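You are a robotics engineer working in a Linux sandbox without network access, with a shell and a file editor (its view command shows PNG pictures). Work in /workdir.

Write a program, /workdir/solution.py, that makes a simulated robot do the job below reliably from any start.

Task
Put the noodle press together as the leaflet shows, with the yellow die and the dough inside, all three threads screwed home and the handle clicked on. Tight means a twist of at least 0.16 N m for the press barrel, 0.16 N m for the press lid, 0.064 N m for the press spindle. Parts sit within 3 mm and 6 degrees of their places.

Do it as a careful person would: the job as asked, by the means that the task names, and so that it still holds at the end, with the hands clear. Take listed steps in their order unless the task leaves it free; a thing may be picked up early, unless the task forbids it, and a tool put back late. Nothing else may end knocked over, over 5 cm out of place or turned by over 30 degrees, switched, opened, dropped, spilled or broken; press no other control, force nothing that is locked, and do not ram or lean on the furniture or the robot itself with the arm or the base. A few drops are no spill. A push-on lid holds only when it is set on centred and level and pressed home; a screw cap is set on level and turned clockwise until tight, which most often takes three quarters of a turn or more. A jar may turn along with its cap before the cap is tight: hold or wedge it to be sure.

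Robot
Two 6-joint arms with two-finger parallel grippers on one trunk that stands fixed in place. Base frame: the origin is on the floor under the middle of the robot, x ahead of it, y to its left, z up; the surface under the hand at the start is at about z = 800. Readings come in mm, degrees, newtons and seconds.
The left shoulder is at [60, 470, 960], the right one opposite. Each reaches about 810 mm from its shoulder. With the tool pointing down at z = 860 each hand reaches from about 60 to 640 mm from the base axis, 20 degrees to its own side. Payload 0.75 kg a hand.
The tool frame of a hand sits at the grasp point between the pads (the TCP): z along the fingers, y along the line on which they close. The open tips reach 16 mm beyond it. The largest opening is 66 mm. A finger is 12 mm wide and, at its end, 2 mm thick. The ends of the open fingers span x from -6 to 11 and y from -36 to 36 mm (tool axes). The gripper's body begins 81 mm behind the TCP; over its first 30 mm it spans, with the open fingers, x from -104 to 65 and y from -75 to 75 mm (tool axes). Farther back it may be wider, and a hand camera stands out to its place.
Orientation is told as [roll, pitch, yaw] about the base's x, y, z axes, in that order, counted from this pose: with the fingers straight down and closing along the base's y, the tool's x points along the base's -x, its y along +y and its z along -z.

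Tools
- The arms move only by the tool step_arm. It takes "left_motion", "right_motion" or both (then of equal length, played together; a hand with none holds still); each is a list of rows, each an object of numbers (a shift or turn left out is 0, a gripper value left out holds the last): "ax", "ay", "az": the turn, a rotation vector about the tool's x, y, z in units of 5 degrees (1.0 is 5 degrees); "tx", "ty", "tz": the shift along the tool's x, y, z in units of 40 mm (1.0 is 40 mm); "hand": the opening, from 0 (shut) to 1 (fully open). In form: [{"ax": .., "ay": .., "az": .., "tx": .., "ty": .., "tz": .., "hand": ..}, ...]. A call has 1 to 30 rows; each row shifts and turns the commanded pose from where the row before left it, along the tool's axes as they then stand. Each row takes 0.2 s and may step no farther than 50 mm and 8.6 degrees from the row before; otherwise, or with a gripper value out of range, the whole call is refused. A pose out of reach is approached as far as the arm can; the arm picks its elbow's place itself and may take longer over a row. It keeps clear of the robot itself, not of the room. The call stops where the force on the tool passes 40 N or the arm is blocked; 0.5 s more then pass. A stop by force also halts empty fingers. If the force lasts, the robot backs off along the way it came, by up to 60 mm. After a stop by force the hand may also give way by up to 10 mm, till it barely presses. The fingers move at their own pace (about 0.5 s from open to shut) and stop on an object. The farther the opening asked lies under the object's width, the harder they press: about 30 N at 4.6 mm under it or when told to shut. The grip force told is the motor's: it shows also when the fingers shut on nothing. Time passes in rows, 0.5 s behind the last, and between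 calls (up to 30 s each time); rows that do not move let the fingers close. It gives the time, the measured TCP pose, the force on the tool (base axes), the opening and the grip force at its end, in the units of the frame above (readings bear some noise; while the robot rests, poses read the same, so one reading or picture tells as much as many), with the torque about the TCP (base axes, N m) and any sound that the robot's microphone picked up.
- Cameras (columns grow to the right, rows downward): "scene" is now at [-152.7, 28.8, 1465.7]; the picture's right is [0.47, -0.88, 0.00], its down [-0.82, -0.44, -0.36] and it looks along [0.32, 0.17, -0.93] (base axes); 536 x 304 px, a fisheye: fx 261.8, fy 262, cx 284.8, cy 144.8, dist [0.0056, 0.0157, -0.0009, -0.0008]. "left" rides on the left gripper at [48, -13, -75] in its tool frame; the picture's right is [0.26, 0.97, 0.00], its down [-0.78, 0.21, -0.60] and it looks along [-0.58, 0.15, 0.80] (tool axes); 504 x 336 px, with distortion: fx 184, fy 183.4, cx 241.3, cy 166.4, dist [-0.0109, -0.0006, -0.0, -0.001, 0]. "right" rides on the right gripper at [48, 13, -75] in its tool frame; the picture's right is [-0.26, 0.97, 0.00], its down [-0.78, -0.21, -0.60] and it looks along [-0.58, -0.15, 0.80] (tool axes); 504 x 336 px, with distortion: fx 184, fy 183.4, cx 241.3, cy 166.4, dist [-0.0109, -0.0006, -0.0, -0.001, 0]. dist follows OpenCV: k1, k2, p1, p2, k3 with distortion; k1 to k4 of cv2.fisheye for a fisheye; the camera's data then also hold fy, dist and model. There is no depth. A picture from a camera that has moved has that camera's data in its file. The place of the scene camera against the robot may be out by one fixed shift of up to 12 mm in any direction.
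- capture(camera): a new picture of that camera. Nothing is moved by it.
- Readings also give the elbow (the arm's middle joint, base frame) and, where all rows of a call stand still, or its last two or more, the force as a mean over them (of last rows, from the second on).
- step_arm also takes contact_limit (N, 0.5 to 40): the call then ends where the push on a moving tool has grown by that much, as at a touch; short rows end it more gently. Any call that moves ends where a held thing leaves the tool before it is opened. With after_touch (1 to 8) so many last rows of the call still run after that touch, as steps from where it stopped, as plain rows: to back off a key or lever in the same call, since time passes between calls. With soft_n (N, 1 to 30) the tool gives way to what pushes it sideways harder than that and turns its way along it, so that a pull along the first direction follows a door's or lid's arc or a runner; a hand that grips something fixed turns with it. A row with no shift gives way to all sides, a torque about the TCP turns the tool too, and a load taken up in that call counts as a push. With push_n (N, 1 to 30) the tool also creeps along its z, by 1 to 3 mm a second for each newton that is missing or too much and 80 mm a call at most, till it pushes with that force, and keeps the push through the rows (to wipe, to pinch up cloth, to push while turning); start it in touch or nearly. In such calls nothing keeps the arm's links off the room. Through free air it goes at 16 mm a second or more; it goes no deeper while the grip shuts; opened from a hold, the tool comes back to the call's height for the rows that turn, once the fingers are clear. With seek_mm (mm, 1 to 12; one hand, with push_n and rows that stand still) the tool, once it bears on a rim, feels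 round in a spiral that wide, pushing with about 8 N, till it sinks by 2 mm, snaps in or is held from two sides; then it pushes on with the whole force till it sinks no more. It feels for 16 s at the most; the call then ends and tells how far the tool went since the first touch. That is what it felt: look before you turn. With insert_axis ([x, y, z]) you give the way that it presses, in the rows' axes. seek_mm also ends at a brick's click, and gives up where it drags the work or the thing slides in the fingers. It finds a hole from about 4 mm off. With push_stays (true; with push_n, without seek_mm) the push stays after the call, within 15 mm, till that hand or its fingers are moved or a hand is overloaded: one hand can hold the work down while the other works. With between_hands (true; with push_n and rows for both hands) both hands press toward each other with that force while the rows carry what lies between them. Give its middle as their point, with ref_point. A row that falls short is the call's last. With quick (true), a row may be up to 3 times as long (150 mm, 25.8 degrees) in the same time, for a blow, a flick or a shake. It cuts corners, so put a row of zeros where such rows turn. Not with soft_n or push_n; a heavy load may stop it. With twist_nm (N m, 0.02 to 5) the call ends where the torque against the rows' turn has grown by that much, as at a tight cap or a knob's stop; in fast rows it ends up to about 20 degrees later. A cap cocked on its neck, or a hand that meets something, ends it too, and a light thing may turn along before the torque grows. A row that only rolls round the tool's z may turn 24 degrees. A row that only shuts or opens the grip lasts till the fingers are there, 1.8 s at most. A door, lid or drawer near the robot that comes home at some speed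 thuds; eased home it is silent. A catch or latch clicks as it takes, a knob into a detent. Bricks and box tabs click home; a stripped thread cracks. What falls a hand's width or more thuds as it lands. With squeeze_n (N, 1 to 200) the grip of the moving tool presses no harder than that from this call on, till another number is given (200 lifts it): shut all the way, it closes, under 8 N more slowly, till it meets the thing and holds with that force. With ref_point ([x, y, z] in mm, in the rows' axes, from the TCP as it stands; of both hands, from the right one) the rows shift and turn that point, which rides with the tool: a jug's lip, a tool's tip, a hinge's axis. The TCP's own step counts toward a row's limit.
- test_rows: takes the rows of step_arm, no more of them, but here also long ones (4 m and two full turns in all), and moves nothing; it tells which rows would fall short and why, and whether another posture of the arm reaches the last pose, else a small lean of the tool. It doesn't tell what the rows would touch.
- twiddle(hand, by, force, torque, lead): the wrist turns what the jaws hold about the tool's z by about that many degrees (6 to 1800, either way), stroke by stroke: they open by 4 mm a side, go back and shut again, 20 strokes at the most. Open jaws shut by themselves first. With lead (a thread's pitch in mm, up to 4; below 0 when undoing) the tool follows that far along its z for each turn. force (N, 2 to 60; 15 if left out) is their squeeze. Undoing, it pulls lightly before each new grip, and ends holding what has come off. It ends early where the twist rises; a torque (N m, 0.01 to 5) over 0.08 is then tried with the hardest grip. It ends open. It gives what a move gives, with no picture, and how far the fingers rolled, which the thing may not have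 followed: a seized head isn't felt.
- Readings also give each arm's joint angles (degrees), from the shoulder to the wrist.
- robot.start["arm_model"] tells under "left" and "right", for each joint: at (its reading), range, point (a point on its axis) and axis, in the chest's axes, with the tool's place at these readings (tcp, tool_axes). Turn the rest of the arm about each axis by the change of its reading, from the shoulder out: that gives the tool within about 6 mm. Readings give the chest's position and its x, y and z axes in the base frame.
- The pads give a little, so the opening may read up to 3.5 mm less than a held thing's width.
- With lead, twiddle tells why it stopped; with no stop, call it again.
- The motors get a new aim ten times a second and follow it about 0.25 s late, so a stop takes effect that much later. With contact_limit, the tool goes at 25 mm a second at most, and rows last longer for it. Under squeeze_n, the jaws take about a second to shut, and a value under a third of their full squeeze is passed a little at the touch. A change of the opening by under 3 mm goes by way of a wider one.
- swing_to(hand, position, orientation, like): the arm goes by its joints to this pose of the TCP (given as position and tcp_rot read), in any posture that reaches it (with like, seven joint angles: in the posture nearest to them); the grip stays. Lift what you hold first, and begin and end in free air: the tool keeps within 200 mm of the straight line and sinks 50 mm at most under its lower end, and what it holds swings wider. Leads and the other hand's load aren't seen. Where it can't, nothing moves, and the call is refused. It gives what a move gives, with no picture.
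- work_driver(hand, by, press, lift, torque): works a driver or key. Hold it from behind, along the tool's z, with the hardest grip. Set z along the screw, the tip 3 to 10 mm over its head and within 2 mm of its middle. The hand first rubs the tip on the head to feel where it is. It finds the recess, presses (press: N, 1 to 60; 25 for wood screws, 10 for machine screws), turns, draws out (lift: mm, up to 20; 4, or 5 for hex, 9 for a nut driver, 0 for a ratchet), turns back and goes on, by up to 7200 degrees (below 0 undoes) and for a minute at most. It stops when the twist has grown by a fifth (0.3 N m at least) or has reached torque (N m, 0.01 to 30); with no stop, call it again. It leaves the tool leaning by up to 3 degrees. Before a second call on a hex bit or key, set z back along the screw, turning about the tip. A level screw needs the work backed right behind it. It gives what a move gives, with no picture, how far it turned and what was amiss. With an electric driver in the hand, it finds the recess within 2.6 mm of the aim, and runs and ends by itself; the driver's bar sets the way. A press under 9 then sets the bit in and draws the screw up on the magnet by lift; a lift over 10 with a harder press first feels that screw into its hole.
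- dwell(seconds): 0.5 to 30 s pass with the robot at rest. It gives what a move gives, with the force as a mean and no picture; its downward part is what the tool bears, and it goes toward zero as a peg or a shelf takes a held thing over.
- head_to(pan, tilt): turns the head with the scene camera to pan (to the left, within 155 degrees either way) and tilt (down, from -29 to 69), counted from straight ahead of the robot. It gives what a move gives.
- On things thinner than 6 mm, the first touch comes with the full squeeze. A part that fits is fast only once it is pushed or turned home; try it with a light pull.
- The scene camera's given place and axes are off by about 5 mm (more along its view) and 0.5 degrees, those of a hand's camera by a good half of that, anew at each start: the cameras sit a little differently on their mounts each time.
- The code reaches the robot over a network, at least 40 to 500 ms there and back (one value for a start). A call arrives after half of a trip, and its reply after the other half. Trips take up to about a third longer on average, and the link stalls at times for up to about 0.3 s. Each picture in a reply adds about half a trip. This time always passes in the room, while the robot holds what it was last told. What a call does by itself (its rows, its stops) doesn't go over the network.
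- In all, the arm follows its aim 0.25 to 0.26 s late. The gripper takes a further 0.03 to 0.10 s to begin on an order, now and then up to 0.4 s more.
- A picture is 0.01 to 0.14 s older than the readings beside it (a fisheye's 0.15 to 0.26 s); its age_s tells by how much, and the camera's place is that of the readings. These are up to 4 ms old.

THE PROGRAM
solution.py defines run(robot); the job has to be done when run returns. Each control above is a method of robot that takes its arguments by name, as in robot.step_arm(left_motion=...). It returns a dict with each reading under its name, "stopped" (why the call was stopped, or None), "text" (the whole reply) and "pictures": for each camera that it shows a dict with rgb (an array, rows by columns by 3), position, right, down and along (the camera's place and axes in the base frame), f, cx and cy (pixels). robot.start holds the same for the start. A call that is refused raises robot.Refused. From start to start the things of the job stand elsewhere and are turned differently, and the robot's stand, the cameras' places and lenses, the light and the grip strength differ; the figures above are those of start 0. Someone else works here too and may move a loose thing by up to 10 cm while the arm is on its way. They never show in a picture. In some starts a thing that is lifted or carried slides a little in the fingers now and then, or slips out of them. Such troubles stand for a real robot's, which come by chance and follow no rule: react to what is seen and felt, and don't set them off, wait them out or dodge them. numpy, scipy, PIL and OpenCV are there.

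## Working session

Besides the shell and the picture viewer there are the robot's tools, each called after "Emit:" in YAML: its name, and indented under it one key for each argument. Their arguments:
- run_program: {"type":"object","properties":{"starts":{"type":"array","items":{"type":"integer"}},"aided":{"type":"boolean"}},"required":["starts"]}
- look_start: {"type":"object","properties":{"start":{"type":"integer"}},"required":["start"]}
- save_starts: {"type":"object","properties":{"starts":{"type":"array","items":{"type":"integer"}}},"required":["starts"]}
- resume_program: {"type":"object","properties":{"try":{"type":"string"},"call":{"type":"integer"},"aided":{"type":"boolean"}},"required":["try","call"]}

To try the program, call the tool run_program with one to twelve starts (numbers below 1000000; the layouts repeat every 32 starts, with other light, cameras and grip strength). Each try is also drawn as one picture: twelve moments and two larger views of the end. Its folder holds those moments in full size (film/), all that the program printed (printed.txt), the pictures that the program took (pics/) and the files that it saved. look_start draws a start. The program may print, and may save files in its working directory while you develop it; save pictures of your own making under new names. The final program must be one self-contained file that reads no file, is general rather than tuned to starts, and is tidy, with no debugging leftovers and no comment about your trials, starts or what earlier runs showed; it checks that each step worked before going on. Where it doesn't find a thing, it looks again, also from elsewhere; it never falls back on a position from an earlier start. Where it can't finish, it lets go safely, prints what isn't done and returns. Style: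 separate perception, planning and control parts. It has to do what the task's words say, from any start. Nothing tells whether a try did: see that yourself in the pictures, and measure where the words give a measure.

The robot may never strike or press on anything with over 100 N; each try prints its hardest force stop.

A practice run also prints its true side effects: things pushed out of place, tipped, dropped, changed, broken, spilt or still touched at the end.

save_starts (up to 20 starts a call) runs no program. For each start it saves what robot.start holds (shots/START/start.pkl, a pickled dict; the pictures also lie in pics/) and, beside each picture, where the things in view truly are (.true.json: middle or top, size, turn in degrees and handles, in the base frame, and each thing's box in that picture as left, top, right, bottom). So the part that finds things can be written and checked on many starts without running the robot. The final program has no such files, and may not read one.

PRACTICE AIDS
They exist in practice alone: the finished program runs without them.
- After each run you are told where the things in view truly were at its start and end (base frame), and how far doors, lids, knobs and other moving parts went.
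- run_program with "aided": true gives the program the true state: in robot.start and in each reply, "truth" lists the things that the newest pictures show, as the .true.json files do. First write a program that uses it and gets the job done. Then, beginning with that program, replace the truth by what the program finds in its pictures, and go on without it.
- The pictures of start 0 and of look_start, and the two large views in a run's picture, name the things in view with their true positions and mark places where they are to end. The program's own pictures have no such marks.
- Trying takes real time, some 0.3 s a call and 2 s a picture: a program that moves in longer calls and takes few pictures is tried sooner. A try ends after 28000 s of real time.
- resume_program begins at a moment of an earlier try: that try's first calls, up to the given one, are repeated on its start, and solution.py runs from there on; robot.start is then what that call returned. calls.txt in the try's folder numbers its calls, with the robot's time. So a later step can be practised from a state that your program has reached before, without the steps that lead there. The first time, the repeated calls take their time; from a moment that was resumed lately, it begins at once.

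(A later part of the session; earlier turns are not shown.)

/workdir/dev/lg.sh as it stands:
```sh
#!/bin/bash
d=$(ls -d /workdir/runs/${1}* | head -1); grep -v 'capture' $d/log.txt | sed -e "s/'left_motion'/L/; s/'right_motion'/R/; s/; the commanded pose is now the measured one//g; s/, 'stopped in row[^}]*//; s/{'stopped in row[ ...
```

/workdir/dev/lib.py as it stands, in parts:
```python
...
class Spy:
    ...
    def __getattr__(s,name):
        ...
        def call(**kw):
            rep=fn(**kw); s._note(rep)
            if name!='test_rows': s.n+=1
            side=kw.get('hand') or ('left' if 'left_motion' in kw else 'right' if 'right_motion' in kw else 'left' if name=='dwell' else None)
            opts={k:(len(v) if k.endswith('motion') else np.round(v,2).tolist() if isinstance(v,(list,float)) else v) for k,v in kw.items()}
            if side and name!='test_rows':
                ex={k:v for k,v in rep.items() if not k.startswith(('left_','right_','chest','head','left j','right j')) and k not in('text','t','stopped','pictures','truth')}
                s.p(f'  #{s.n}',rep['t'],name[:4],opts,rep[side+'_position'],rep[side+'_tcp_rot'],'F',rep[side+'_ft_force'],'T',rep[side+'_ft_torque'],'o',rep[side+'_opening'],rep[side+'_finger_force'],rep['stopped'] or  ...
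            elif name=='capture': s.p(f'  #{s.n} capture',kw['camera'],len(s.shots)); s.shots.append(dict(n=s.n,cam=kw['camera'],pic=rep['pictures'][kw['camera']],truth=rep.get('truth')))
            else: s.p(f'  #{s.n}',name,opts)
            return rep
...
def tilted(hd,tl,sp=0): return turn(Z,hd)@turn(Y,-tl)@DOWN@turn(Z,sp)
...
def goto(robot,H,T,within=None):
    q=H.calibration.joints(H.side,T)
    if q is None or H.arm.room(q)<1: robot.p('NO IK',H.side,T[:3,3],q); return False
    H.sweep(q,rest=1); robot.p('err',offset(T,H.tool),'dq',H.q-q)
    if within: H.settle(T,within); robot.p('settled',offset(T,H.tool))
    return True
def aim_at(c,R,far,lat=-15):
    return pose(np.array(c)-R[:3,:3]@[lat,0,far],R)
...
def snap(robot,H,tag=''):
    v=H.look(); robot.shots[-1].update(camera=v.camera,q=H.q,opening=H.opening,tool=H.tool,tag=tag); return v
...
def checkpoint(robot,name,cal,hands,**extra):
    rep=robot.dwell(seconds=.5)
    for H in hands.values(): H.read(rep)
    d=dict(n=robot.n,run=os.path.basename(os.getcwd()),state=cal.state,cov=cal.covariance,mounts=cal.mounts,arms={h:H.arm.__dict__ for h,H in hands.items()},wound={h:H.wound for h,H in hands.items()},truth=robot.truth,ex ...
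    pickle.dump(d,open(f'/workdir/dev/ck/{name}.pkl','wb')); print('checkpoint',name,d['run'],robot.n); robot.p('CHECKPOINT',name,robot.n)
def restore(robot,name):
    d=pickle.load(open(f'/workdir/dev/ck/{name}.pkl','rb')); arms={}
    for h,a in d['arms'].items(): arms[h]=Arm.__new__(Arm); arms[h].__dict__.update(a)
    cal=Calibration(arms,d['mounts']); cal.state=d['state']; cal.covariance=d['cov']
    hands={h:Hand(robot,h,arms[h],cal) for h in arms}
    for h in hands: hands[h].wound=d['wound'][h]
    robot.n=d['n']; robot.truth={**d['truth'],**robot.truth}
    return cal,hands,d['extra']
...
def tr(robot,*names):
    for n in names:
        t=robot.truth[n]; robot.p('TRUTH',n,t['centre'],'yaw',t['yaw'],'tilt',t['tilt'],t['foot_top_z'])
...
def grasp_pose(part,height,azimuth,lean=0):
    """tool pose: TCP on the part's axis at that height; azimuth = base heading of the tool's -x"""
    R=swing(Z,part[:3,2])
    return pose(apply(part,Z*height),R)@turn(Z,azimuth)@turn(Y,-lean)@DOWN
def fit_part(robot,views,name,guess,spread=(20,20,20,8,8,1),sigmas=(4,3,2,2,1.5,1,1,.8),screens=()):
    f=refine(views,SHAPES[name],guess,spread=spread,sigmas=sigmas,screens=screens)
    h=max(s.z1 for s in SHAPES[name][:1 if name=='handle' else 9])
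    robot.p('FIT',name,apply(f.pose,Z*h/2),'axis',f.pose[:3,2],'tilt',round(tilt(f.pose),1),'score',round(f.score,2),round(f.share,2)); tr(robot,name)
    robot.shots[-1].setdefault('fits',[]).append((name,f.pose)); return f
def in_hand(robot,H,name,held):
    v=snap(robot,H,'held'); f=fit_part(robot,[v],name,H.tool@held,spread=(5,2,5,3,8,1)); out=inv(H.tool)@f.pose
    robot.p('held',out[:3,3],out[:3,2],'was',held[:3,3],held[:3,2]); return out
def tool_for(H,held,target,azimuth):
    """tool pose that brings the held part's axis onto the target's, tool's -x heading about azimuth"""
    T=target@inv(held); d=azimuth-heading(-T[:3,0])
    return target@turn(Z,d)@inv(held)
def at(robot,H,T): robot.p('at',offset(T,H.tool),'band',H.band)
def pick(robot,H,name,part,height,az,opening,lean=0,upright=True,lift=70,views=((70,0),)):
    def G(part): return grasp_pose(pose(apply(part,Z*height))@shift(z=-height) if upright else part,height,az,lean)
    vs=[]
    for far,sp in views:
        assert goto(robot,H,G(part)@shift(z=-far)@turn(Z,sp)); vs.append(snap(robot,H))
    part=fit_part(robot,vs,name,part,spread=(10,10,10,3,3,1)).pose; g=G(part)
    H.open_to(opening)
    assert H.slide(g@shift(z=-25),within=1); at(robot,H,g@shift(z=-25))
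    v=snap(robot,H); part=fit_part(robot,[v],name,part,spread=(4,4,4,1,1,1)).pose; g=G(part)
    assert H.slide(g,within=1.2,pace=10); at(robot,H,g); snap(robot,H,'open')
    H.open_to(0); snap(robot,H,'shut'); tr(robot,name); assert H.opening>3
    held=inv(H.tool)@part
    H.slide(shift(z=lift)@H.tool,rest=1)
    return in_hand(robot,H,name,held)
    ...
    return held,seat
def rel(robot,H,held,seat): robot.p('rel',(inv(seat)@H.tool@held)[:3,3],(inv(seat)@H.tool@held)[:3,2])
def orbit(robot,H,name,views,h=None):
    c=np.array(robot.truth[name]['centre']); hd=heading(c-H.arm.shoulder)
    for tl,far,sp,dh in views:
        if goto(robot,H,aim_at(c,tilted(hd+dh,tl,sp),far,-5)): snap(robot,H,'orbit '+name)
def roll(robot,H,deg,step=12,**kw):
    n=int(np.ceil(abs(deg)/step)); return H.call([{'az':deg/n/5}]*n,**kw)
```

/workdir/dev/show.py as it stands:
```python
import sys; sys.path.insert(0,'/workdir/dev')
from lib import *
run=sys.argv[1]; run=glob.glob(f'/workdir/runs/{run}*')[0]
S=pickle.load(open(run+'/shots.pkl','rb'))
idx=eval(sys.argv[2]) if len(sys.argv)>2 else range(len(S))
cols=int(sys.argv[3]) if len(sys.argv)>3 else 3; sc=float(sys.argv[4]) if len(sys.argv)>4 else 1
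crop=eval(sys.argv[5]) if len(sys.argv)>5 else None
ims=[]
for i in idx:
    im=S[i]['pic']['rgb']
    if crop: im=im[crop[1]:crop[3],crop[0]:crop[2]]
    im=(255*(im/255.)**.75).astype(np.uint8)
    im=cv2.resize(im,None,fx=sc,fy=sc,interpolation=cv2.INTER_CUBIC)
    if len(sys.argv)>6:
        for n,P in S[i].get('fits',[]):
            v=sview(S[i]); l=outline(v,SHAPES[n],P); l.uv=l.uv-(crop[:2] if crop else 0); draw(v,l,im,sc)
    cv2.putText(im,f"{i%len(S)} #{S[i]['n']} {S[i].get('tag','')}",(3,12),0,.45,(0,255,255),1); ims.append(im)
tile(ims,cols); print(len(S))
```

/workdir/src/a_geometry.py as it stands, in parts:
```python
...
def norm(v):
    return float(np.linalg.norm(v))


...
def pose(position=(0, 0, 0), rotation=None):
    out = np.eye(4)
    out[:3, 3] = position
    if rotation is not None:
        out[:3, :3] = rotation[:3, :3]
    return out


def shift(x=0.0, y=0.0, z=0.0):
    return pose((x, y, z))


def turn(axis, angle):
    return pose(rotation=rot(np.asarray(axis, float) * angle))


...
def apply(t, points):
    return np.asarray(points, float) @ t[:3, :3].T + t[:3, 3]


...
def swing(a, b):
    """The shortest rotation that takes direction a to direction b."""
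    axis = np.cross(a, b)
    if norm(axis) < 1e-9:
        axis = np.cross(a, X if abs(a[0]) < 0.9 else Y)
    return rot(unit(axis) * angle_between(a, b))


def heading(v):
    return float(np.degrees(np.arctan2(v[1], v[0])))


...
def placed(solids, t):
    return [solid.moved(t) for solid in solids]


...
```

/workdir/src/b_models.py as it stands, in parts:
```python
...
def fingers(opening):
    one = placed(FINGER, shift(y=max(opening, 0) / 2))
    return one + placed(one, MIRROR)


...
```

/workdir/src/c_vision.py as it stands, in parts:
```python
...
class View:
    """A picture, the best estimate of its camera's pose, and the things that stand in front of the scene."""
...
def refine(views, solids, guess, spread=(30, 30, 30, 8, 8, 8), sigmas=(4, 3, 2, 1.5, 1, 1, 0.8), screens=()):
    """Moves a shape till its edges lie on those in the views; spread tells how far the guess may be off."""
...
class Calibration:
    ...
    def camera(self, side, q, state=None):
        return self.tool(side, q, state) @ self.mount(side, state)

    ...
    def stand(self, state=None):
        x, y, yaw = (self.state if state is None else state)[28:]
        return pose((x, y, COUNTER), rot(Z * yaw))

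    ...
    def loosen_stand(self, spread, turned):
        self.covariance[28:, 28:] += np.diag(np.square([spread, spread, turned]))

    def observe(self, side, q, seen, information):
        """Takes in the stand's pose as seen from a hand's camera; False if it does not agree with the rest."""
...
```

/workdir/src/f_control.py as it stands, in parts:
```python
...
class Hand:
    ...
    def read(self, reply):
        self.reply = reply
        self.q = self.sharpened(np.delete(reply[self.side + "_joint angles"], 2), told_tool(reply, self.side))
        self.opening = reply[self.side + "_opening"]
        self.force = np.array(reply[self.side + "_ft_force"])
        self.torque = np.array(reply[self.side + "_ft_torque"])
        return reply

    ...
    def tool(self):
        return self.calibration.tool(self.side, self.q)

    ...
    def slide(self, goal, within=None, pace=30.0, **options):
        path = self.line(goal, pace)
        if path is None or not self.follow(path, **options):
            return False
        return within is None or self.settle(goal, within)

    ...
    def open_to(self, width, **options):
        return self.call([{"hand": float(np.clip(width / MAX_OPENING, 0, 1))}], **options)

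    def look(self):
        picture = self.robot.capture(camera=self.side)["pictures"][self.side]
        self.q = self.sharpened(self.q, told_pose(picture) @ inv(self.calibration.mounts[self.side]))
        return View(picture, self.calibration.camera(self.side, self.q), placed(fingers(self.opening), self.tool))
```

```bash
cd /workdir; dev/lg.sh 015 270 | grep -v '^err' | tail -n +9; python dev/show.py 015 'range(min(len(S),24))' 5 .85 '(60,0,440,260)' f
```

```text
  #108 159.5 step {L: 14} [239.5, -48.4, 962.0] [-3.3, -0.3, -65.9] F [0.6, -2.6, -0.8] T [-0.06, -0.01, -0.02] o 56.3 0.0  
FIT barrel [241.58 -43.8  861.49] axis [-0.01  0.01  1.  ] tilt 0.8 score 0.67 1.0
TRUTH barrel [243.0, -44.0, 860.0] yaw 65.0 tilt 0 [810.0, 910.0]
  #110 160.8 step {L: 1} [239.6, -48.9, 961.2] [-3.3, -0.4, -65.9] F [4.0, -8.9, 1.2] T [0.05, 0.08, -0.01] o 66.1 0.1  
  #111 161.8 step {L: 2} [236.8, -47.9, 926.2] [-3.6, -0.8, -65.3] F [2.9, -7.3, 0.5] T [0.07, -0.06, 0.0] o 66.1 0.0  
at [ 0.21 -0.07 -0.34 -0.06  0.24 -0.17] band [0.12 0.58 0.42 0.14 0.24 0.08]
FIT barrel [242.25 -44.8  860.14] axis [ 0. -0.  1.] tilt 0.2 score 0.67 1.0
TRUTH barrel [243.0, -44.0, 860.0] yaw 65.0 tilt 0 [810.0, 910.0]
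  #113 163.1 step {L: 3} [237.0, -49.4, 906.3] [-3.8, -1.8, -65.2] F [-1.1, 0.7, 1.7] T [0.09, -0.02, 0.01] o 66.1 0.1  
  #114 163.9 step {L: 1} [236.3, -49.5, 899.3] [-3.9, -1.1, -65.2] F [-1.9, 5.7, -0.3] T [-0.07, -0.07, 0.02] o 66.1 0.0  
  #115 164.8 step {L: 1} [237.1, -50.1, 900.0] [-3.7, -0.8, -65.3] F [-2.4, 6.5, -0.5] T [-0.1, -0.01, 0.03] o 66.1 0.1  
  #116 165.5 step {L: 1} [238.0, -48.8, 892.8] [-3.4, -0.8, -65.4] F [2.5, -7.9, -0.8] T [0.06, 0.01, -0.01] o 66.1 0.0  
  #117 166.3 step {L: 1} [237.3, -49.1, 900.3] [-3.6, -0.6, -65.5] F [0.2, -0.3, -1.9] T [-0.05, -0.04, 0.01] o 66.1 0.1  
at [ 0.51 -0.65 -0.83 -0.01  0.47  0.27] band [0.13 0.75 0.3  0.15 0.1  0.08]
  #119 167.9 step {L: 1} [237.2, -51.1, 903.3] [-4.0, -1.3, -65.4] F [1.5, -7.0, -0.6] T [0.03, 0.03, 0.01] o 51.3 24.9  
TRUTH barrel [242.0, -46.0, 860.0] yaw 65.0 tilt 1 [810.0, 911.0]
  #121 169.5 step {L: 5} [238.2, -51.1, 1010.8] [-3.7, -0.8, -66.9] F [-2.5, 6.7, -3.1] T [-0.12, 0.0, 0.0] o 51.3 24.7  
FIT barrel [241.24 -45.39 969.94] axis [-0.01  0.    1.  ] tilt 0.5 score 0.78 0.98
TRUTH barrel [242.0, -46.0, 968.0] yaw 65.0 tilt 0 [918.0, 1019.0]
held [ 0.52  0.26 91.87] [ 0.01 -0.01 -1.  ] was [ 2.57  1.64 93.4 ] [-0.01 -0.01 -1.  ]
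  #123 176.3 step {L: 30} [336.9, 167.7, 1026.5] [-0.6, 5.0, 70.9] F [3.0, -3.5, 0.5] T [0.09, 0.09, 0.01] o 51.3 24.6  
  #124 177.5 step {L: 3} [336.3, 186.2, 1024.3] [-0.1, 5.2, 80.2] F [3.8, -3.2, 1.1] T [0.11, 0.08, 0.02] o 51.3 25.0  
  #125 181.5 step {R: 17} [315.9, 64.6, 941.1] [19.0, -70.5, 43.5] F [0.1, 0.8, 1.7] T [-0.08, 0.05, 0.0] o 66.1 0.0  
  #126 182.5 step {L: 2} [338.2, 185.0, 1011.8] [0.1, 4.0, 80.4] F [-0.4, -1.2, 1.0] T [0.04, 0.07, -0.02] o 51.3 25.0  
stand True 0.8 0.59 [-0.63  0.14  0.24 -0.06  0.06 -0.1 ]
FIT barrel [341.95 189.38 968.88] axis [-0. -0.  1.] tilt 0.2 score 0.77 0.98
TRUTH barrel [342.0, 186.0, 970.0] yaw -150.0 tilt 1 [920.0, 1021.0]
held [ 1.13 -0.35 92.11] [ 0.   -0.01 -1.  ] was [ 0.52  0.26 91.87] [ 0.01 -0.01 -1.  ]
rel [-0.32 -0.21 48.88] [-0. -0.  1.]
  #129 183.8 step {L: 1} [338.5, 184.7, 993.5] [0.1, 4.0, 80.6] F [-0.1, 0.1, 0.2] T [0.09, 0.05, -0.03] o 51.3 24.9  
  #130 184.6 step {L: 1} [338.1, 185.4, 991.2] [0.2, 3.9, 80.7] F [0.9, -0.7, 0.2] T [0.06, 0.06, -0.01] o 51.3 24.6  
  #131 185.3 step {L: 1} [338.2, 185.1, 991.7] [0.5, 3.7, 80.7] F [-1.5, 3.9, -2.6] T [-0.03, -0.11, 0.01] o 51.3 24.9  
stand True 0.8 0.55 [-0.51  0.23 -0.13  0.08 -0.22 -0.2 ]
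FIT barrel [341.85 189.64 948.99] axis [ 0.01 -0.01  1.  ] tilt 0.7 score 0.74 0.98
TRUTH barrel [342.0, 187.0, 951.0] yaw -149.0 tilt 1 [900.0, 1001.0]
held [ 0.94 -0.14 92.09] [ 0.01 -0.01 -1.  ] was [ 1.13 -0.35 92.11] [ 0.   -0.01 -1.  ]
rel [-0.76  0.55 28.99] [ 0.01 -0.01  1.  ]
  #135 186.9 dwel {'seconds': 0.5} [338.4, 184.9, 991.9] [0.5, 3.7, 80.7] F [-2.9, 2.6, -2.3] T [-0.05, -0.05, -0.01] o 51.3 24.9  
CHECKPOINT d13 135
  #136 188.6 step {L: 8, 'contact_limit': 6} [339.8, 181.8, 982.2] [0.1, 4.1, 80.8] F [1.2, -0.7, -1.2] T [-0.06, -0.04, 0.03] o 51.3 24.3 stopped in row 6 (left hand): the force on the tool changed by as much as was asked; the commanded pose now lies on the row's line,
rel [ 1.64 -3.67 19.45] [-0.  0.  1.]
TRUTH barrel [344.0, 184.0, 941.0] yaw -149.0 tilt 3 [889.0, 993.0]
  #139 206.8 step {L: 5, 'push_n': 8, 'seek_mm': 4} [339.7, 185.5, 965.8] [0.8, 4.6, 79.5] F [-4.4, 1.3, 6.5] T [0.07, 0.34, -0.06] o 51.3 24.5  {'the left tool went since the first touch': [0.0, 3.7, -5.6]}
rel [ 0.12 -0.37  2.89] [0.02 0.   1.  ]
TRUTH barrel [343.0, 188.0, 929.0] yaw -148.0 tilt 0 [879.0, 979.0]
TRUTH die [343.0, 188.0, 884.0] yaw 25.0 tilt 0 [876.0, 892.0]
TRUTH stand [343.0, 188.0, 841.0] yaw 6.0 tilt 0 [800.0, 882.0]
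  #142 208.0 dwel {'seconds': 0.5} [339.7, 185.5, 965.9] [0.8, 4.6, 79.5] F [-5.1, 1.3, 5.4] T [0.03, 0.39, -0.04] o 51.3 24.3  
CHECKPOINT e13 142
  #143 209.0 step {L: 1} [343.7, 189.0, 964.0] [0.7, 4.2, 80.0] F [-0.6, 0.1, 1.0] T [0.03, 0.11, 0.01] o 66.1 0.0  
TRUTH barrel [343.0, 188.0, 929.0] yaw -148.0 tilt 0 [879.0, 979.0]
TRUTH die [343.0, 188.0, 884.0] yaw 25.0 tilt 0 [876.0, 892.0]
TRUTH stand [343.0, 188.0, 841.0] yaw 6.0 tilt 0 [800.0, 882.0]
  #146 210.7 step {L: 1} [341.0, 188.4, 964.0] [0.9, 4.0, 79.3] F [-5.6, 3.0, 2.0] T [-0.14, -0.2, -0.05] o 51.0 24.5  
  #147 212.2 step {L: 5, 'push_n': 6, 'twist_nm': 0.15} [344.1, 185.8, 963.2] [-4.0, 2.5, 20.5] F [0.0, 0.1, 7.4] T [0.3, 0.26, 0.06] o 51.0 24.5  
TRUTH barrel [343.0, 188.0, 929.0] yaw 156.0 tilt 0 [879.0, 979.0]
TRUTH stand [343.0, 188.0, 841.0] yaw 6.0 tilt 0 [800.0, 882.0]
  #149 214.0 step {L: 5, 'push_n': 6, 'twist_nm': 0.15} [343.1, 181.7, 962.1] [-4.5, -3.0, -39.6] F [-1.6, -2.1, 13.0] T [0.03, 0.0, 0.03] o 50.8 24.4  
TRUTH barrel [343.0, 188.0, 928.0] yaw 98.0 tilt 0 [878.0, 978.0]
TRUTH stand [343.0, 188.0, 841.0] yaw 6.0 tilt 0 [800.0, 882.0]
  #151 215.6 step {L: 5, 'push_n': 6, 'twist_nm': 0.15} [338.9, 180.4, 961.0] [-0.4, -5.3, -99.9] F [-3.0, -1.6, 13.0] T [0.08, 0.5, 0.05] o 50.8 24.6  
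TRUTH barrel [343.0, 188.0, 928.0] yaw 38.0 tilt 0 [878.0, 978.0]
TRUTH stand [343.0, 188.0, 841.0] yaw 6.0 tilt 0 [800.0, 882.0]
  #153 217.3 step {L: 5, 'push_n': 6, 'twist_nm': 0.15} [336.2, 183.5, 960.2] [3.4, -3.3, -160.1] F [-8.9, 3.9, 13.7] T [0.18, 0.24, 0.11] o 50.5 23.8  
TRUTH barrel [344.0, 188.0, 927.0] yaw -22.0 tilt 0 [877.0, 977.0]
TRUTH stand [343.0, 188.0, 841.0] yaw 6.0 tilt 0 [800.0, 882.0]
  #155 218.3 step {L: 1} [344.0, 187.3, 957.7] [3.6, -2.4, -160.2] F [-0.1, 0.4, 1.9] T [0.03, 0.09, 0.0] o 65.5 0.1  
  #156 221.0 step {L: 10} [344.6, 187.9, 956.1] [0.3, 4.3, 79.9] F [0.7, 0.2, 0.7] T [0.01, 0.07, 0.02] o 65.5 0.0  
  #157 222.5 step {L: 1} [341.6, 188.0, 955.5] [0.9, 4.1, 79.5] F [-3.0, 1.7, 2.7] T [-0.06, 0.04, 0.01] o 51.3 25.3  
  #158 224.0 step {L: 5, 'push_n': 6, 'twist_nm': 0.15} [344.1, 185.4, 954.8] [-4.0, 2.5, 20.2] F [-0.9, -0.9, 11.3] T [0.28, 0.22, 0.04] o 51.3 24.9  
TRUTH barrel [344.0, 188.0, 927.0] yaw -81.0 tilt 0 [877.0, 977.0]
TRUTH stand [344.0, 188.0, 841.0] yaw 6.0 tilt 0 [800.0, 882.0]
  #160 225.7 step {L: 5, 'push_n': 6, 'twist_nm': 0.15} [343.2, 181.8, 954.0] [-4.3, -2.8, -39.9] F [-0.4, -0.7, 13.7] T [0.11, 0.09, 0.01] o 51.3 25.2  
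TRUTH barrel [344.0, 188.0, 926.0] yaw -141.0 tilt 0 [876.0, 976.0]
TRUTH stand [344.0, 188.0, 841.0] yaw 6.0 tilt 0 [800.0, 882.0]
  #162 227.3 step {L: 5, 'push_n': 6, 'twist_nm': 0.15} [339.7, 181.1, 953.3] [-0.3, -5.2, -99.8] F [-4.4, -1.0, 12.2] T [-0.08, 0.0, 0.08] o 51.3 25.0  
TRUTH barrel [344.0, 188.0, 926.0] yaw 159.0 tilt 0 [876.0, 976.0]
TRUTH stand [344.0, 188.0, 841.0] yaw 6.0 tilt 0 [800.0, 882.0]
  #164 229.0 step {L: 5, 'push_n': 6, 'twist_nm': 0.15} [337.0, 183.2, 952.7] [3.5, -3.2, -159.7] F [-7.8, 4.0, 11.3] T [0.02, 0.06, 0.09] o 51.3 24.7  
TRUTH barrel [344.0, 188.0, 925.0] yaw 99.0 tilt 0 [875.0, 975.0]
TRUTH stand [344.0, 188.0, 841.0] yaw 6.0 tilt 0 [800.0, 882.0]
  #166 230.1 step {L: 1} [343.9, 186.7, 952.0] [3.8, -2.3, -160.0] F [1.4, -0.4, 0.7] T [0.03, 0.09, 0.03] o 66.1 0.1  
  #167 232.7 step {L: 10} [343.5, 187.4, 950.1] [0.4, 4.2, 79.5] F [-0.9, 1.5, -0.4] T [0.0, -0.06, -0.02] o 66.1 0.1  
  #168 234.2 step {L: 1} [341.5, 186.7, 949.8] [0.8, 4.3, 79.6] F [-4.1, 2.7, 3.6] T [-0.06, 0.03, -0.02] o 51.0 24.8  
  #169 236.1 step {L: 5, 'push_n': 6, 'twist_nm': 0.15} [343.4, 185.2, 948.9] [-4.0, 2.5, 20.4] F [0.4, -0.5, 4.1] T [0.24, 0.27, 0.04] o 51.0 25.1  
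TRUTH barrel [344.0, 188.0, 925.0] yaw 43.0 tilt 0 [875.0, 975.0]
TRUTH stand [344.0, 188.0, 841.0] yaw 6.0 tilt 0 [800.0, 882.0]
  #171 237.8 step {L: 5, 'push_n': 6, 'twist_nm': 0.15} [342.8, 182.5, 948.1] [-4.3, -2.6, -39.6] F [-3.0, 0.3, 8.6] T [-0.09, 0.1, 0.01] o 51.0 25.1  
TRUTH barrel [344.0, 188.0, 924.0] yaw -17.0 tilt 0 [874.0, 974.0]
TRUTH stand [344.0, 188.0, 841.0] yaw 6.0 tilt 0 [800.0, 882.0]
  #173 239.4 step {L: 5, 'push_n': 6, 'twist_nm': 0.15} [340.1, 181.8, 947.3] [-0.4, -5.0, -100.0] F [-4.6, -0.2, 9.6] T [0.06, 0.16, 0.06] o 51.0 24.6  
TRUTH barrel [344.0, 188.0, 924.0] yaw -77.0 tilt 0 [874.0, 974.0]
TRUTH stand [344.0, 188.0, 841.0] yaw 6.0 tilt 0 [800.0, 882.0]
  #175 241.1 step {L: 5, 'push_n': 6, 'twist_nm': 0.15} [338.7, 183.4, 946.5] [3.5, -3.1, -159.9] F [-9.1, 4.5, 10.4] T [-0.05, 0.1, 0.06] o 51.0 24.6  
TRUTH barrel [344.0, 188.0, 923.0] yaw -136.0 tilt 0 [873.0, 973.0]
TRUTH stand [344.0, 188.0, 841.0] yaw 6.0 tilt 0 [800.0, 882.0]
  #177 242.2 step {L: 1} [344.3, 186.1, 943.8] [3.7, -2.5, -160.0] F [-1.1, 0.5, 0.1] T [-0.02, 0.0, 0.0] o 65.8 0.1  
  #178 244.7 step {L: 10} [344.3, 186.1, 943.3] [0.3, 4.5, 79.5] F [0.4, -0.7, 1.8] T [0.07, 0.04, 0.01] o 65.8 0.2  
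  #179 246.2 step {L: 1} [342.0, 186.2, 942.6] [0.8, 4.3, 79.5] F [-2.7, 1.8, 5.1] T [0.07, 0.14, -0.02] o 51.0 25.2  
33
```

View /workdir/dev/m.png

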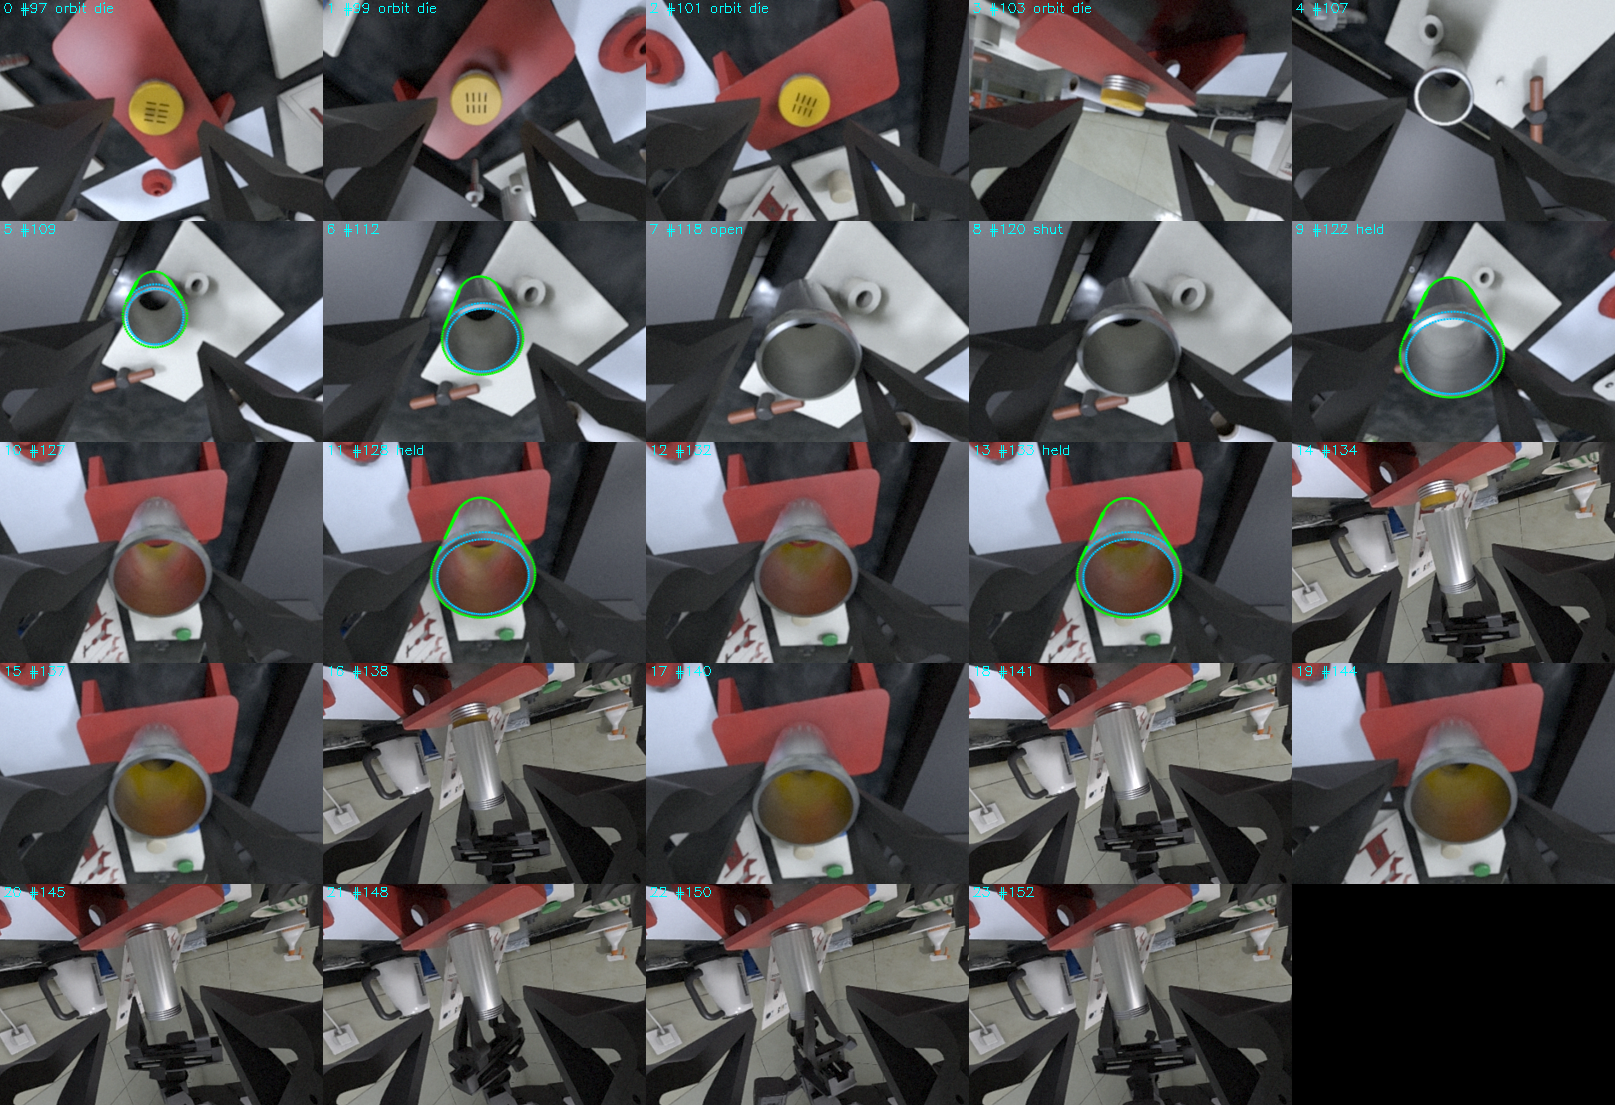

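```bash
cd /workdir; cat >> dev/lib.py <<'EOF'
def glide(robot,H,goal,gaps=(10,3,0),**kw):
    for g in gaps:
        if not H.slide(goal@shift(z=-g),pace=12,**kw): break
    at(robot,H,goal)
def regrip(robot,H,name,level,height,az,opening=66):
    cal=H.calibration; part=cal.stand()@shift(z=level); H.open_to(opening)
    H.slide(shift(z=40)@H.tool); g=grasp_pose(part,height,az)
    goto(robot,H,g@shift(z=-30)); v=snap(robot,H,'regrip')
    f=fit_part(robot,[v],name,part,spread=(5,5,5,1,1,1)); g=grasp_pose(pose(f.pose[:3,3]),height,az)
    glide(robot,H,g)
def twiddle(robot,H,name,**kw):
    H.read(robot.twiddle(hand=H.side,**kw)); H.wound=np.zeros(6); snap(robot,H); tr(robot,name,'stand')
EOF
cat > solution.py <<'EOF'
import sys; sys.path.insert(0,'/workdir/dev')
from lib import *
@runner
def run(robot):
    cal,hands,_=restore(robot,'e13'); L,R=hands['left'],hands['right']; robot.n=179
    az=heading(cal.stand()[:3,3]-L.arm.shoulder)
    regrip(robot,L,'barrel',73,88,az)
    checkpoint(robot,'f13',cal,hands)
    twiddle(robot,L,'barrel',by=720,force=20,torque=.2,lead=3); snap(robot,R)
    checkpoint(robot,'g13',cal,hands)
    for tq in (.2,.3,.45):
        twiddle(robot,L,'barrel',by=90,force=30,torque=tq,lead=3)
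    L.open_to(0)
    for k in range(12):
        roll(robot,L,3,3); snap(robot,R); tr(robot,'barrel','stand')
EOF
```

```text
(no output)
```

Emit:
resume_program:
  try: "015_start13"
  call: 179
  aided: true

```text
start 13: the program ran to its end; ended at 254 s after 43 calls; force stops 1, the hardest at 40 N; side effects: none; picture: runs/016_start13/film.png
truly, at the start (base frame, mm): noodle press stand middle [343.0, 189.0, 841.0], turned 6.0 degrees; yellow noodle die middle [213.0, 371.0, 813.0], turned 96.0 degrees; dough log middle [345.0, 385.0, 835.0], turned 81.0 degrees; press piston middle [330.0, 569.0, 817.0], turned -12.0 degrees; press barrel middle [243.0, -44.0, 860.0], turned 65.0 degrees; press lid middle [501.0, 100.0, 816.0], turned 18.0 degrees; press spindle middle [239.0, 74.0, 846.0], turned -150.0 degrees; press handle middle [273.0, -184.0, 826.0], turned 52.0 degrees; blue noodle die middle [277.0, 360.0, 818.0], turned -87.0 degrees; carton flap middle [702.0, -490.0, 824.0], turned to 0.0 degrees (shut 0.0, open 170.0); white draining board middle [319.0, 437.0, 805.0], turned -87.0 degrees; full tissue pack middle [661.0, -296.0, 836.0]; green noodle die middle [270.0, 510.0, 818.0], turned -87.0 degrees; noodle press leaflet middle [540.0, 535.0, 933.0], turned -90.0 degrees; food bag carton middle [780.0, -439.0, 826.0], turned -147.0 degrees
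truly, at the end (base frame, mm): noodle press stand middle [343.0, 189.0, 841.0], turned 6.0 degrees; yellow noodle die middle [343.0, 188.0, 884.0], turned 24.0 degrees; dough log middle [345.0, 385.0, 835.0], turned 81.0 degrees; press piston middle [330.0, 569.0, 817.0], turned -12.0 degrees; press barrel middle [283.0, -9.0, 860.0], turned 93.0 degrees; press lid middle [501.0, 100.0, 816.0], turned 18.0 degrees; press spindle middle [239.0, 74.0, 846.0], turned -150.0 degrees; press handle middle [273.0, -184.0, 826.0], turned 52.0 degrees; white draining board middle [325.0, -75.0, 820.0], turned -90.0 degrees; blue noodle die middle [277.0, 360.0, 818.0], turned -87.0 degrees; large folded baking paper sheet middle [532.0, 125.0, 800.0], its own corners [[453.0, -55.0, 800.0], [453.0, -55.0, 800.0], [452.0, 305.0, 800.0], [452.0, 305.0, 800.0]], 52% lying open; unwrapped baking paper roll middle [665.0, -115.0, 825.0], turned 0.0 degrees; kitchen scale tare button middle [677.0, -9.0, 819.0], slid to -0.0 (shut 0.0, open 2.0); white draining board middle [319.0, 437.0, 805.0], turned -87.0 degrees; full tissue pack middle [661.0, -296.0, 836.0]; kitchen scale middle [760.0, 50.0, 809.0], turned -87.0 degrees
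truly, parts that move: carton flap turns from 0 (shut) to 170 (open) degrees: 0 at the start, 0 to 0 on the way, 0 at the end; kettle switch turns from 0 (shut) to 14 (open) degrees: 0 at the start, 0 to 0 on the way, 0 at the end; kitchen scale tare button slides from 0 (shut) to 2 (open) mm: -0 at the start, -0 to -0 on the way, -0 at the end
checkpoint f13 016_start13 187
checkpoint g13 016_start13 191
```

```bash
cd /workdir; dev/lg.sh 016 520 | grep -v '^err' | sed 's/\[800.0, 882.0\]//; s/TRUTH //'
```

```text
  #180 223.0 step {L: 1} [350.5, 25.4, 918.3] [-1.5, 0.2, 26.6] F [-0.1, 0.8, -0.1] T [-0.01, 0.0, 0.03] o 65.8 0.1  {'stops so far': '2, the hardest at 40 N'}
  #181 224.0 step {L: 2} [350.0, 26.5, 955.2] [-1.2, 0.2, 26.2] F [0.3, 0.0, -2.5] T [-0.07, -0.04, 0.01] o 65.8 0.1  {'stops so far': '2, the hardest at 40 N'}
  #182 226.9 step {L: 12} [336.3, 182.5, 994.8] [-4.2, -2.2, -39.3] F [2.5, -3.6, 0.6] T [0.02, -0.02, -0.02] o 65.8 0.2  {'stops so far': '2, the hardest at 40 N'}
FIT barrel [350.28 185.92 909.54] axis [-0.01  0.01  1.  ] tilt 0.6 score 0.4 1.0
barrel [283.0, -9.0, 860.0] yaw 93.0 tilt 0 [810.0, 910.0]
  #184 228.7 step {L: 4} [347.1, 181.3, 959.7] [-3.5, -1.7, -39.2] F [-0.6, 0.2, 1.4] T [-0.03, -0.02, 0.02] o 65.8 0.0  {'stops so far': '2, the hardest at 40 N'}
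  #185 229.5 step {L: 1} [347.3, 180.9, 951.6] [-3.4, -1.0, -38.7] F [0.4, 0.1, 1.6] T [0.07, 0.06, -0.03] o 65.8 0.0  {'stops so far': '2, the hardest at 40 N'}
  #186 230.3 step {L: 1} [347.0, 179.8, 947.3] [-3.5, -1.4, -38.9] F [1.4, -0.2, 1.2] T [0.06, 0.03, 0.0] o 65.8 0.0  {'stops so far': '2, the hardest at 40 N'}
at [-0.08  0.09  0.86 -0.   -0.04 -0.05] band [0.14 0.64 0.42 0.14 0.24 0.03]
  #187 231.3 dwel {'seconds': 0.5} [346.9, 179.8, 947.0] [-3.5, -1.3, -38.9] F [0.1, -0.3, 1.3] T [0.11, 0.06, -0.03] o 65.8 0.1  {'stops so far': '2, the hardest at 40 N'}
CHECKPOINT f13 187
  #188 234.9 twid {'hand': 'left', 'by': 720, 'force': 20, 'torque': 0.2, 'lead': 3} [346.3, 179.5, 945.9] [-3.5, -1.1, -39.0] F [-0.9, 1.4, 0.3] T [-0.02, -0.09, 0.01] o 0.0 14.5 the jaws are shut, and hold nothing {'stops so far': '2, the hardest at 40 N', 'fingers rolled': 0.0, 'strokes': 0}
barrel [283.0, -9.0, 860.0] yaw 93.0 tilt 0 [810.0, 910.0]
stand [343.0, 189.0, 841.0] yaw 6.0 tilt 0 
  #191 236.2 dwel {'seconds': 0.5} [346.3, 179.5, 945.8] [-3.5, -1.1, -39.0] F [-0.4, 0.4, 0.5] T [-0.08, -0.09, -0.02] o 0.0 15.0  {'stops so far': '2, the hardest at 40 N'}
CHECKPOINT g13 191
  #192 238.2 twid {'hand': 'left', 'by': 90, 'force': 30, 'torque': 0.2, 'lead': 3} [346.2, 179.5, 945.6] [-3.5, -1.1, -39.0] F [-1.1, 0.6, -0.1] T [-0.03, -0.04, 0.04] o 0.0 15.1 the jaws are shut, and hold nothing {'stops so far': '2, the hardest at 40 N', 'fingers rolled': 0.0, 'strokes': 0}
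barrel [283.0, -9.0, 860.0] yaw 93.0 tilt 0 [810.0, 910.0]
stand [343.0, 189.0, 841.0] yaw 6.0 tilt 0 
  #194 240.4 twid {'hand': 'left', 'by': 90, 'force': 30, 'torque': 0.3, 'lead': 3} [346.2, 179.5, 945.5] [-3.5, -1.0, -39.0] F [-0.6, 1.3, -0.6] T [-0.02, -0.06, -0.05] o 0.0 15.2 the jaws are shut, and hold nothing {'stops so far': '2, the hardest at 40 N', 'fingers rolled': 0.0, 'strokes': 0}
barrel [283.0, -9.0, 860.0] yaw 93.0 tilt 0 [810.0, 910.0]
stand [343.0, 189.0, 841.0] yaw 6.0 tilt 0 
  #196 242.5 twid {'hand': 'left', 'by': 90, 'force': 30, 'torque': 0.45, 'lead': 3} [346.1, 179.4, 945.4] [-3.5, -1.0, -39.0] F [-1.3, 1.8, 0.5] T [-0.05, -0.1, 0.03] o 0.0 15.3 the jaws are shut, and hold nothing {'stops so far': '2, the hardest at 40 N', 'fingers rolled': 0.0, 'strokes': 0}
barrel [283.0, -9.0, 860.0] yaw 93.0 tilt 0 [810.0, 910.0]
stand [343.0, 189.0, 841.0] yaw 6.0 tilt 0 
  #198 243.4 step {L: 1} [346.2, 179.1, 945.1] [-3.5, -1.0, -39.0] F [-0.5, 0.8, 0.2] T [0.0, -0.06, -0.02] o 0.0 15.2  {'stops so far': '2, the hardest at 40 N'}
  #199 244.2 step {L: 1} [346.1, 178.5, 945.1] [-3.6, -1.3, -41.9] F [0.5, -0.2, 1.2] T [0.06, -0.01, -0.03] o 0.0 15.3  {'stops so far': '2, the hardest at 40 N'}
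barrel [283.0, -9.0, 860.0] yaw 93.0 tilt 0 [810.0, 910.0]
stand [343.0, 189.0, 841.0] yaw 6.0 tilt 0 
  #201 245.0 step {L: 1} [346.4, 178.4, 944.2] [-3.5, -1.6, -44.9] F [1.5, -0.9, 1.6] T [0.04, 0.09, 0.02] o 0.0 14.9  {'stops so far': '2, the hardest at 40 N'}
barrel [283.0, -9.0, 860.0] yaw 93.0 tilt 0 [810.0, 910.0]
stand [343.0, 189.0, 841.0] yaw 6.0 tilt 0 
  #203 245.9 step {L: 1} [345.9, 178.3, 944.1] [-3.5, -1.7, -48.3] F [0.4, -1.6, 0.9] T [0.03, -0.01, -0.04] o 0.0 15.3  {'stops so far': '2, the hardest at 40 N'}
barrel [283.0, -9.0, 860.0] yaw 93.0 tilt 0 [810.0, 910.0]
stand [343.0, 189.0, 841.0] yaw 6.0 tilt 0 
  #205 246.8 step {L: 1} [346.2, 178.6, 944.0] [-3.3, -1.8, -50.7] F [1.0, -0.1, 0.8] T [0.06, 0.1, -0.01] o 0.0 15.3  {'stops so far': '2, the hardest at 40 N'}
barrel [283.0, -9.0, 860.0] yaw 93.0 tilt 0 [810.0, 910.0]
stand [343.0, 189.0, 841.0] yaw 6.0 tilt 0 
  #207 247.6 step {L: 1} [345.7, 178.6, 944.1] [-3.3, -2.0, -53.8] F [-0.7, 0.4, -0.1] T [0.08, -0.02, 0.0] o 0.0 14.6  {'stops so far': '2, the hardest at 40 N'}
barrel [283.0, -9.0, 860.0] yaw 93.0 tilt 0 [810.0, 910.0]
stand [343.0, 189.0, 841.0] yaw 6.0 tilt 0 
  #209 248.5 step {L: 1} [345.9, 178.7, 944.0] [-3.1, -2.1, -56.8] F [0.6, -0.5, 0.9] T [0.02, 0.07, 0.01] o 0.0 15.7  {'stops so far': '2, the hardest at 40 N'}
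barrel [283.0, -9.0, 860.0] yaw 93.0 tilt 0 [810.0, 910.0]
stand [343.0, 189.0, 841.0] yaw 6.0 tilt 0 
  #211 249.3 step {L: 1} [346.0, 178.9, 943.9] [-3.0, -2.3, -59.7] F [1.3, 0.7, 0.8] T [-0.01, 0.07, 0.05] o 0.0 14.9  {'stops so far': '2, the hardest at 40 N'}
barrel [283.0, -9.0, 860.0] yaw 93.0 tilt 0 [810.0, 910.0]
stand [343.0, 189.0, 841.0] yaw 6.0 tilt 0 
  #213 250.2 step {L: 1} [345.8, 178.7, 943.9] [-2.9, -2.5, -63.0] F [-0.3, 0.2, -0.9] T [-0.01, -0.11, 0.0] o 0.0 15.3  {'stops so far': '2, the hardest at 40 N'}
barrel [283.0, -9.0, 860.0] yaw 93.0 tilt 0 [810.0, 910.0]
stand [343.0, 189.0, 841.0] yaw 6.0 tilt 0 
  #215 251.1 step {L: 1} [345.9, 178.9, 943.8] [-2.8, -2.6, -65.8] F [0.8, 0.4, -0.1] T [0.04, 0.08, -0.01] o 0.0 14.4  {'stops so far': '2, the hardest at 40 N'}
barrel [283.0, -9.0, 860.0] yaw 93.0 tilt 0 [810.0, 910.0]
stand [343.0, 189.0, 841.0] yaw 6.0 tilt 0 
  #217 251.9 step {L: 1} [345.6, 178.6, 943.8] [-2.7, -2.8, -69.1] F [-0.3, 0.8, 0.1] T [0.06, 0.0, -0.02] o 0.0 15.3  {'stops so far': '2, the hardest at 40 N'}
barrel [283.0, -9.0, 860.0] yaw 93.0 tilt 0 [810.0, 910.0]
stand [343.0, 189.0, 841.0] yaw 6.0 tilt 0 
  #219 252.8 step {L: 1} [345.8, 178.9, 943.7] [-2.5, -2.8, -71.7] F [-0.1, 0.9, 0.4] T [-0.02, 0.06, 0.04] o 0.0 15.7  {'stops so far': '2, the hardest at 40 N'}
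barrel [283.0, -9.0, 860.0] yaw 93.0 tilt 0 [810.0, 910.0]
stand [343.0, 189.0, 841.0] yaw 6.0 tilt 0 
  #221 253.6 step {L: 1} [345.5, 178.6, 943.6] [-2.3, -2.9, -74.6] F [0.3, -0.7, 0.9] T [0.04, 0.12, -0.01] o 0.0 15.6  {'stops so far': '2, the hardest at 40 N'}
barrel [283.0, -9.0, 860.0] yaw 93.0 tilt 0 [810.0, 910.0]
stand [343.0, 189.0, 841.0] yaw 6.0 tilt 0 
```

```bash
cd /workdir; python - <<'EOF'
p='dev/lib.py'; s=open(p).read()
a=s.index("def pick("); b=s.index("def rel(")
s=s[:a]+s[b:]
s+='''
def pick(robot,H,name,height,az,opening,lift=70,views=((70,90),(70,0)),axis=Z,lean=0):
    h=robot.truth[name]['size'][2]
    def G(part): return grasp_pose(pose(apply(part,Z*height)),0,az,lean)
    for k in range(3):
        c=np.array(robot.truth[name]['centre']); part=pose(c,swing(Z,axis))@shift(z=-h/2); vs=[]
        for far,sp in views:
            if goto(robot,H,G(part)@shift(z=-far)@turn(Z,sp)): vs.append(snap(robot,H,'orbit '+name))
        if norm(c-robot.truth[name]['centre'])<4: break
    part=fit_part(robot,vs,name,part,spread=(5,5,2,1,1,1)).pose; part[2,3]+=c[2]-apply(part,Z*h/2)[2]; g=G(part)
    H.open_to(opening); glide(robot,H,g,(25,10,3,0)); snap(robot,H,'open')
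    H.open_to(0); snap(robot,H,'shut'); tr(robot,name); assert H.opening>3
    held=inv(H.tool)@part; held[1,3]-=apply(held,Z*height)[1]
    H.slide(shift(z=lift)@H.tool,rest=1); in_hand(robot,H,name,held); return held
def hover(robot,H,name,held,level,az,gaps=(45,25,12),refit=True):
    cal=H.calibration; seat=cal.stand()@shift(z=level)
    goto(robot,H,tool_for(H,held,seat@shift(z=gaps[0]),az))
    for k,gap in enumerate(gaps):
        if k: H.slide(tool_for(H,held,seat@shift(z=gap),az),pace=12)
        v=H.look(); robot.shots[-1].update(camera=v.camera,q=H.q,opening=H.opening,tool=H.tool,tag='hover')
        v.screens+=placed(SHAPES[name],H.tool@held); cal.loosen_stand(.7,.3); f=refine([v],SHAPES['stand'][:3],cal.stand(),screens=placed(TOWER,cal.stand()))
        ok=cal.observe(H.side,H.q,inv(v.camera)@f.pose,f.information); robot.p('stand',ok,round(f.score,2),round(f.share,2),cal.state[28:])
        v=View(robot.shots[-1]['pic'],cal.camera(H.side,H.q),placed(fingers(H.opening),H.tool))
        f=fit_part(robot,[v],name,H.tool@held,spread=(3,1,2,2,4,1))
        if refit: held=inv(H.tool)@f.pose
        seat=cal.stand()@shift(z=level); rel(robot,H,held,seat)
    return held,seat
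TOWER=[]
def set_on(robot,H,name,held,seat,az,depth,push=4,seek=True):
    H.slide(tool_for(H,held,seat@shift(z=depth),az),pace=4,contact_limit=4); rel(robot,H,held,seat); snap(robot,H,'touch'); tr(robot,name)
    if seek:
        H.call([STILL]*2,push_n=push,seek_mm=4); rel(robot,H,held,seat); snap(robot,H,'sought'); tr(robot,name,'stand')
'''
s=s.replace("""opts={k:(len(v)""","""opts={k[:7]:(len(v)""").replace("""if not k.startswith(('left_','right_','chest','head','left j','right j'))""","""if not k.startswith(('left_','right_','chest','head','left j','right j','stops so','stopped in'))""")
open(p,'w').write(s)
EOF
cat > dev/lg.sh <<'EOF'
#!/bin/bash
d=$(ls -d /workdir/runs/${1}* | head -1); grep -v 'capture\|^err' $d/log.txt | grep -v "step {'[a-z_]*': [0-9]*} .* o [0-9.]* [0-9.]*  $" | sed -e "s/'left_mo'/L/; s/'right_m'/R/; s/; the commanded pose [a-z ,']*//g; s/stopped in row \([0-9]*\) ([a-z]* hand)/STOP\1/; s/the force on the tool changed by as much as was asked/touch/; s/TRUTH //; s/'//g; s/, / /g; s/\.0\b//g; s/  */ /g; s/band .*//" | cut -c1-${2:-300}
EOF
cat > solution.py <<'EOF'
import sys; sys.path.insert(0,'/workdir/dev')
from lib import *
@runner
def run(robot):
    cal,hands,_=restore(robot,'c13'); L,R=hands['left'],hands['right']
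    goto(robot,L,pose([300,200,1080],tilted(-50,0,0)))
    goto(robot,R,pose([300,-330,1080],DOWN))
    az=heading(cal.stand()[:3,3]-L.arm.shoulder)
    held=pick(robot,L,'barrel',90,-70,66,lift=110)
    goto(robot,L,tool_for(L,held,cal.stand()@shift(z=130),az))
    c=apply(cal.stand(),[0,0,170]); goto(robot,R,aim_at(c,tilted(heading(c-R.arm.shoulder),75,0),170,20))
    held,seat=hover(robot,L,'barrel',held,70,az,(55,40,30))
    set_on(robot,L,'barrel',held,seat,az,7)
    regrip(robot,L,'barrel',79,88,az)
    for k in range(3):
        twiddle(robot,L,'barrel',by=1440,force=25,torque=.2,lead=3)
        if L.reply['stopped']: break
    snap(robot,R)
    L.open_to(66); L.slide(shift(z=60)@L.tool); TOWER.extend(placed(SHAPES['barrel'],shift(z=70)))
    checkpoint(robot,'f13',cal,hands)
    held=pick(robot,L,'dough',54,0,60,lift=160)
    held,seat=hover(robot,L,'dough',held,92,az,(110,97,86),refit=False); snap(robot,R)
    set_on(robot,L,'dough',held,seat,az,41,seek=False); snap(robot,R)
    L.open_to(52); L.slide(shift(z=50)@L.tool); snap(robot,L); tr(robot,'dough')
    checkpoint(robot,'g13',cal,hands)
    orbit(robot,L,'piston',[(0,70,0,0),(0,70,100,0),(0,70,-100,0),(30,70,0,0)])
    checkpoint(robot,'h13',cal,hands)
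EOF
```

```text
(no output)
```

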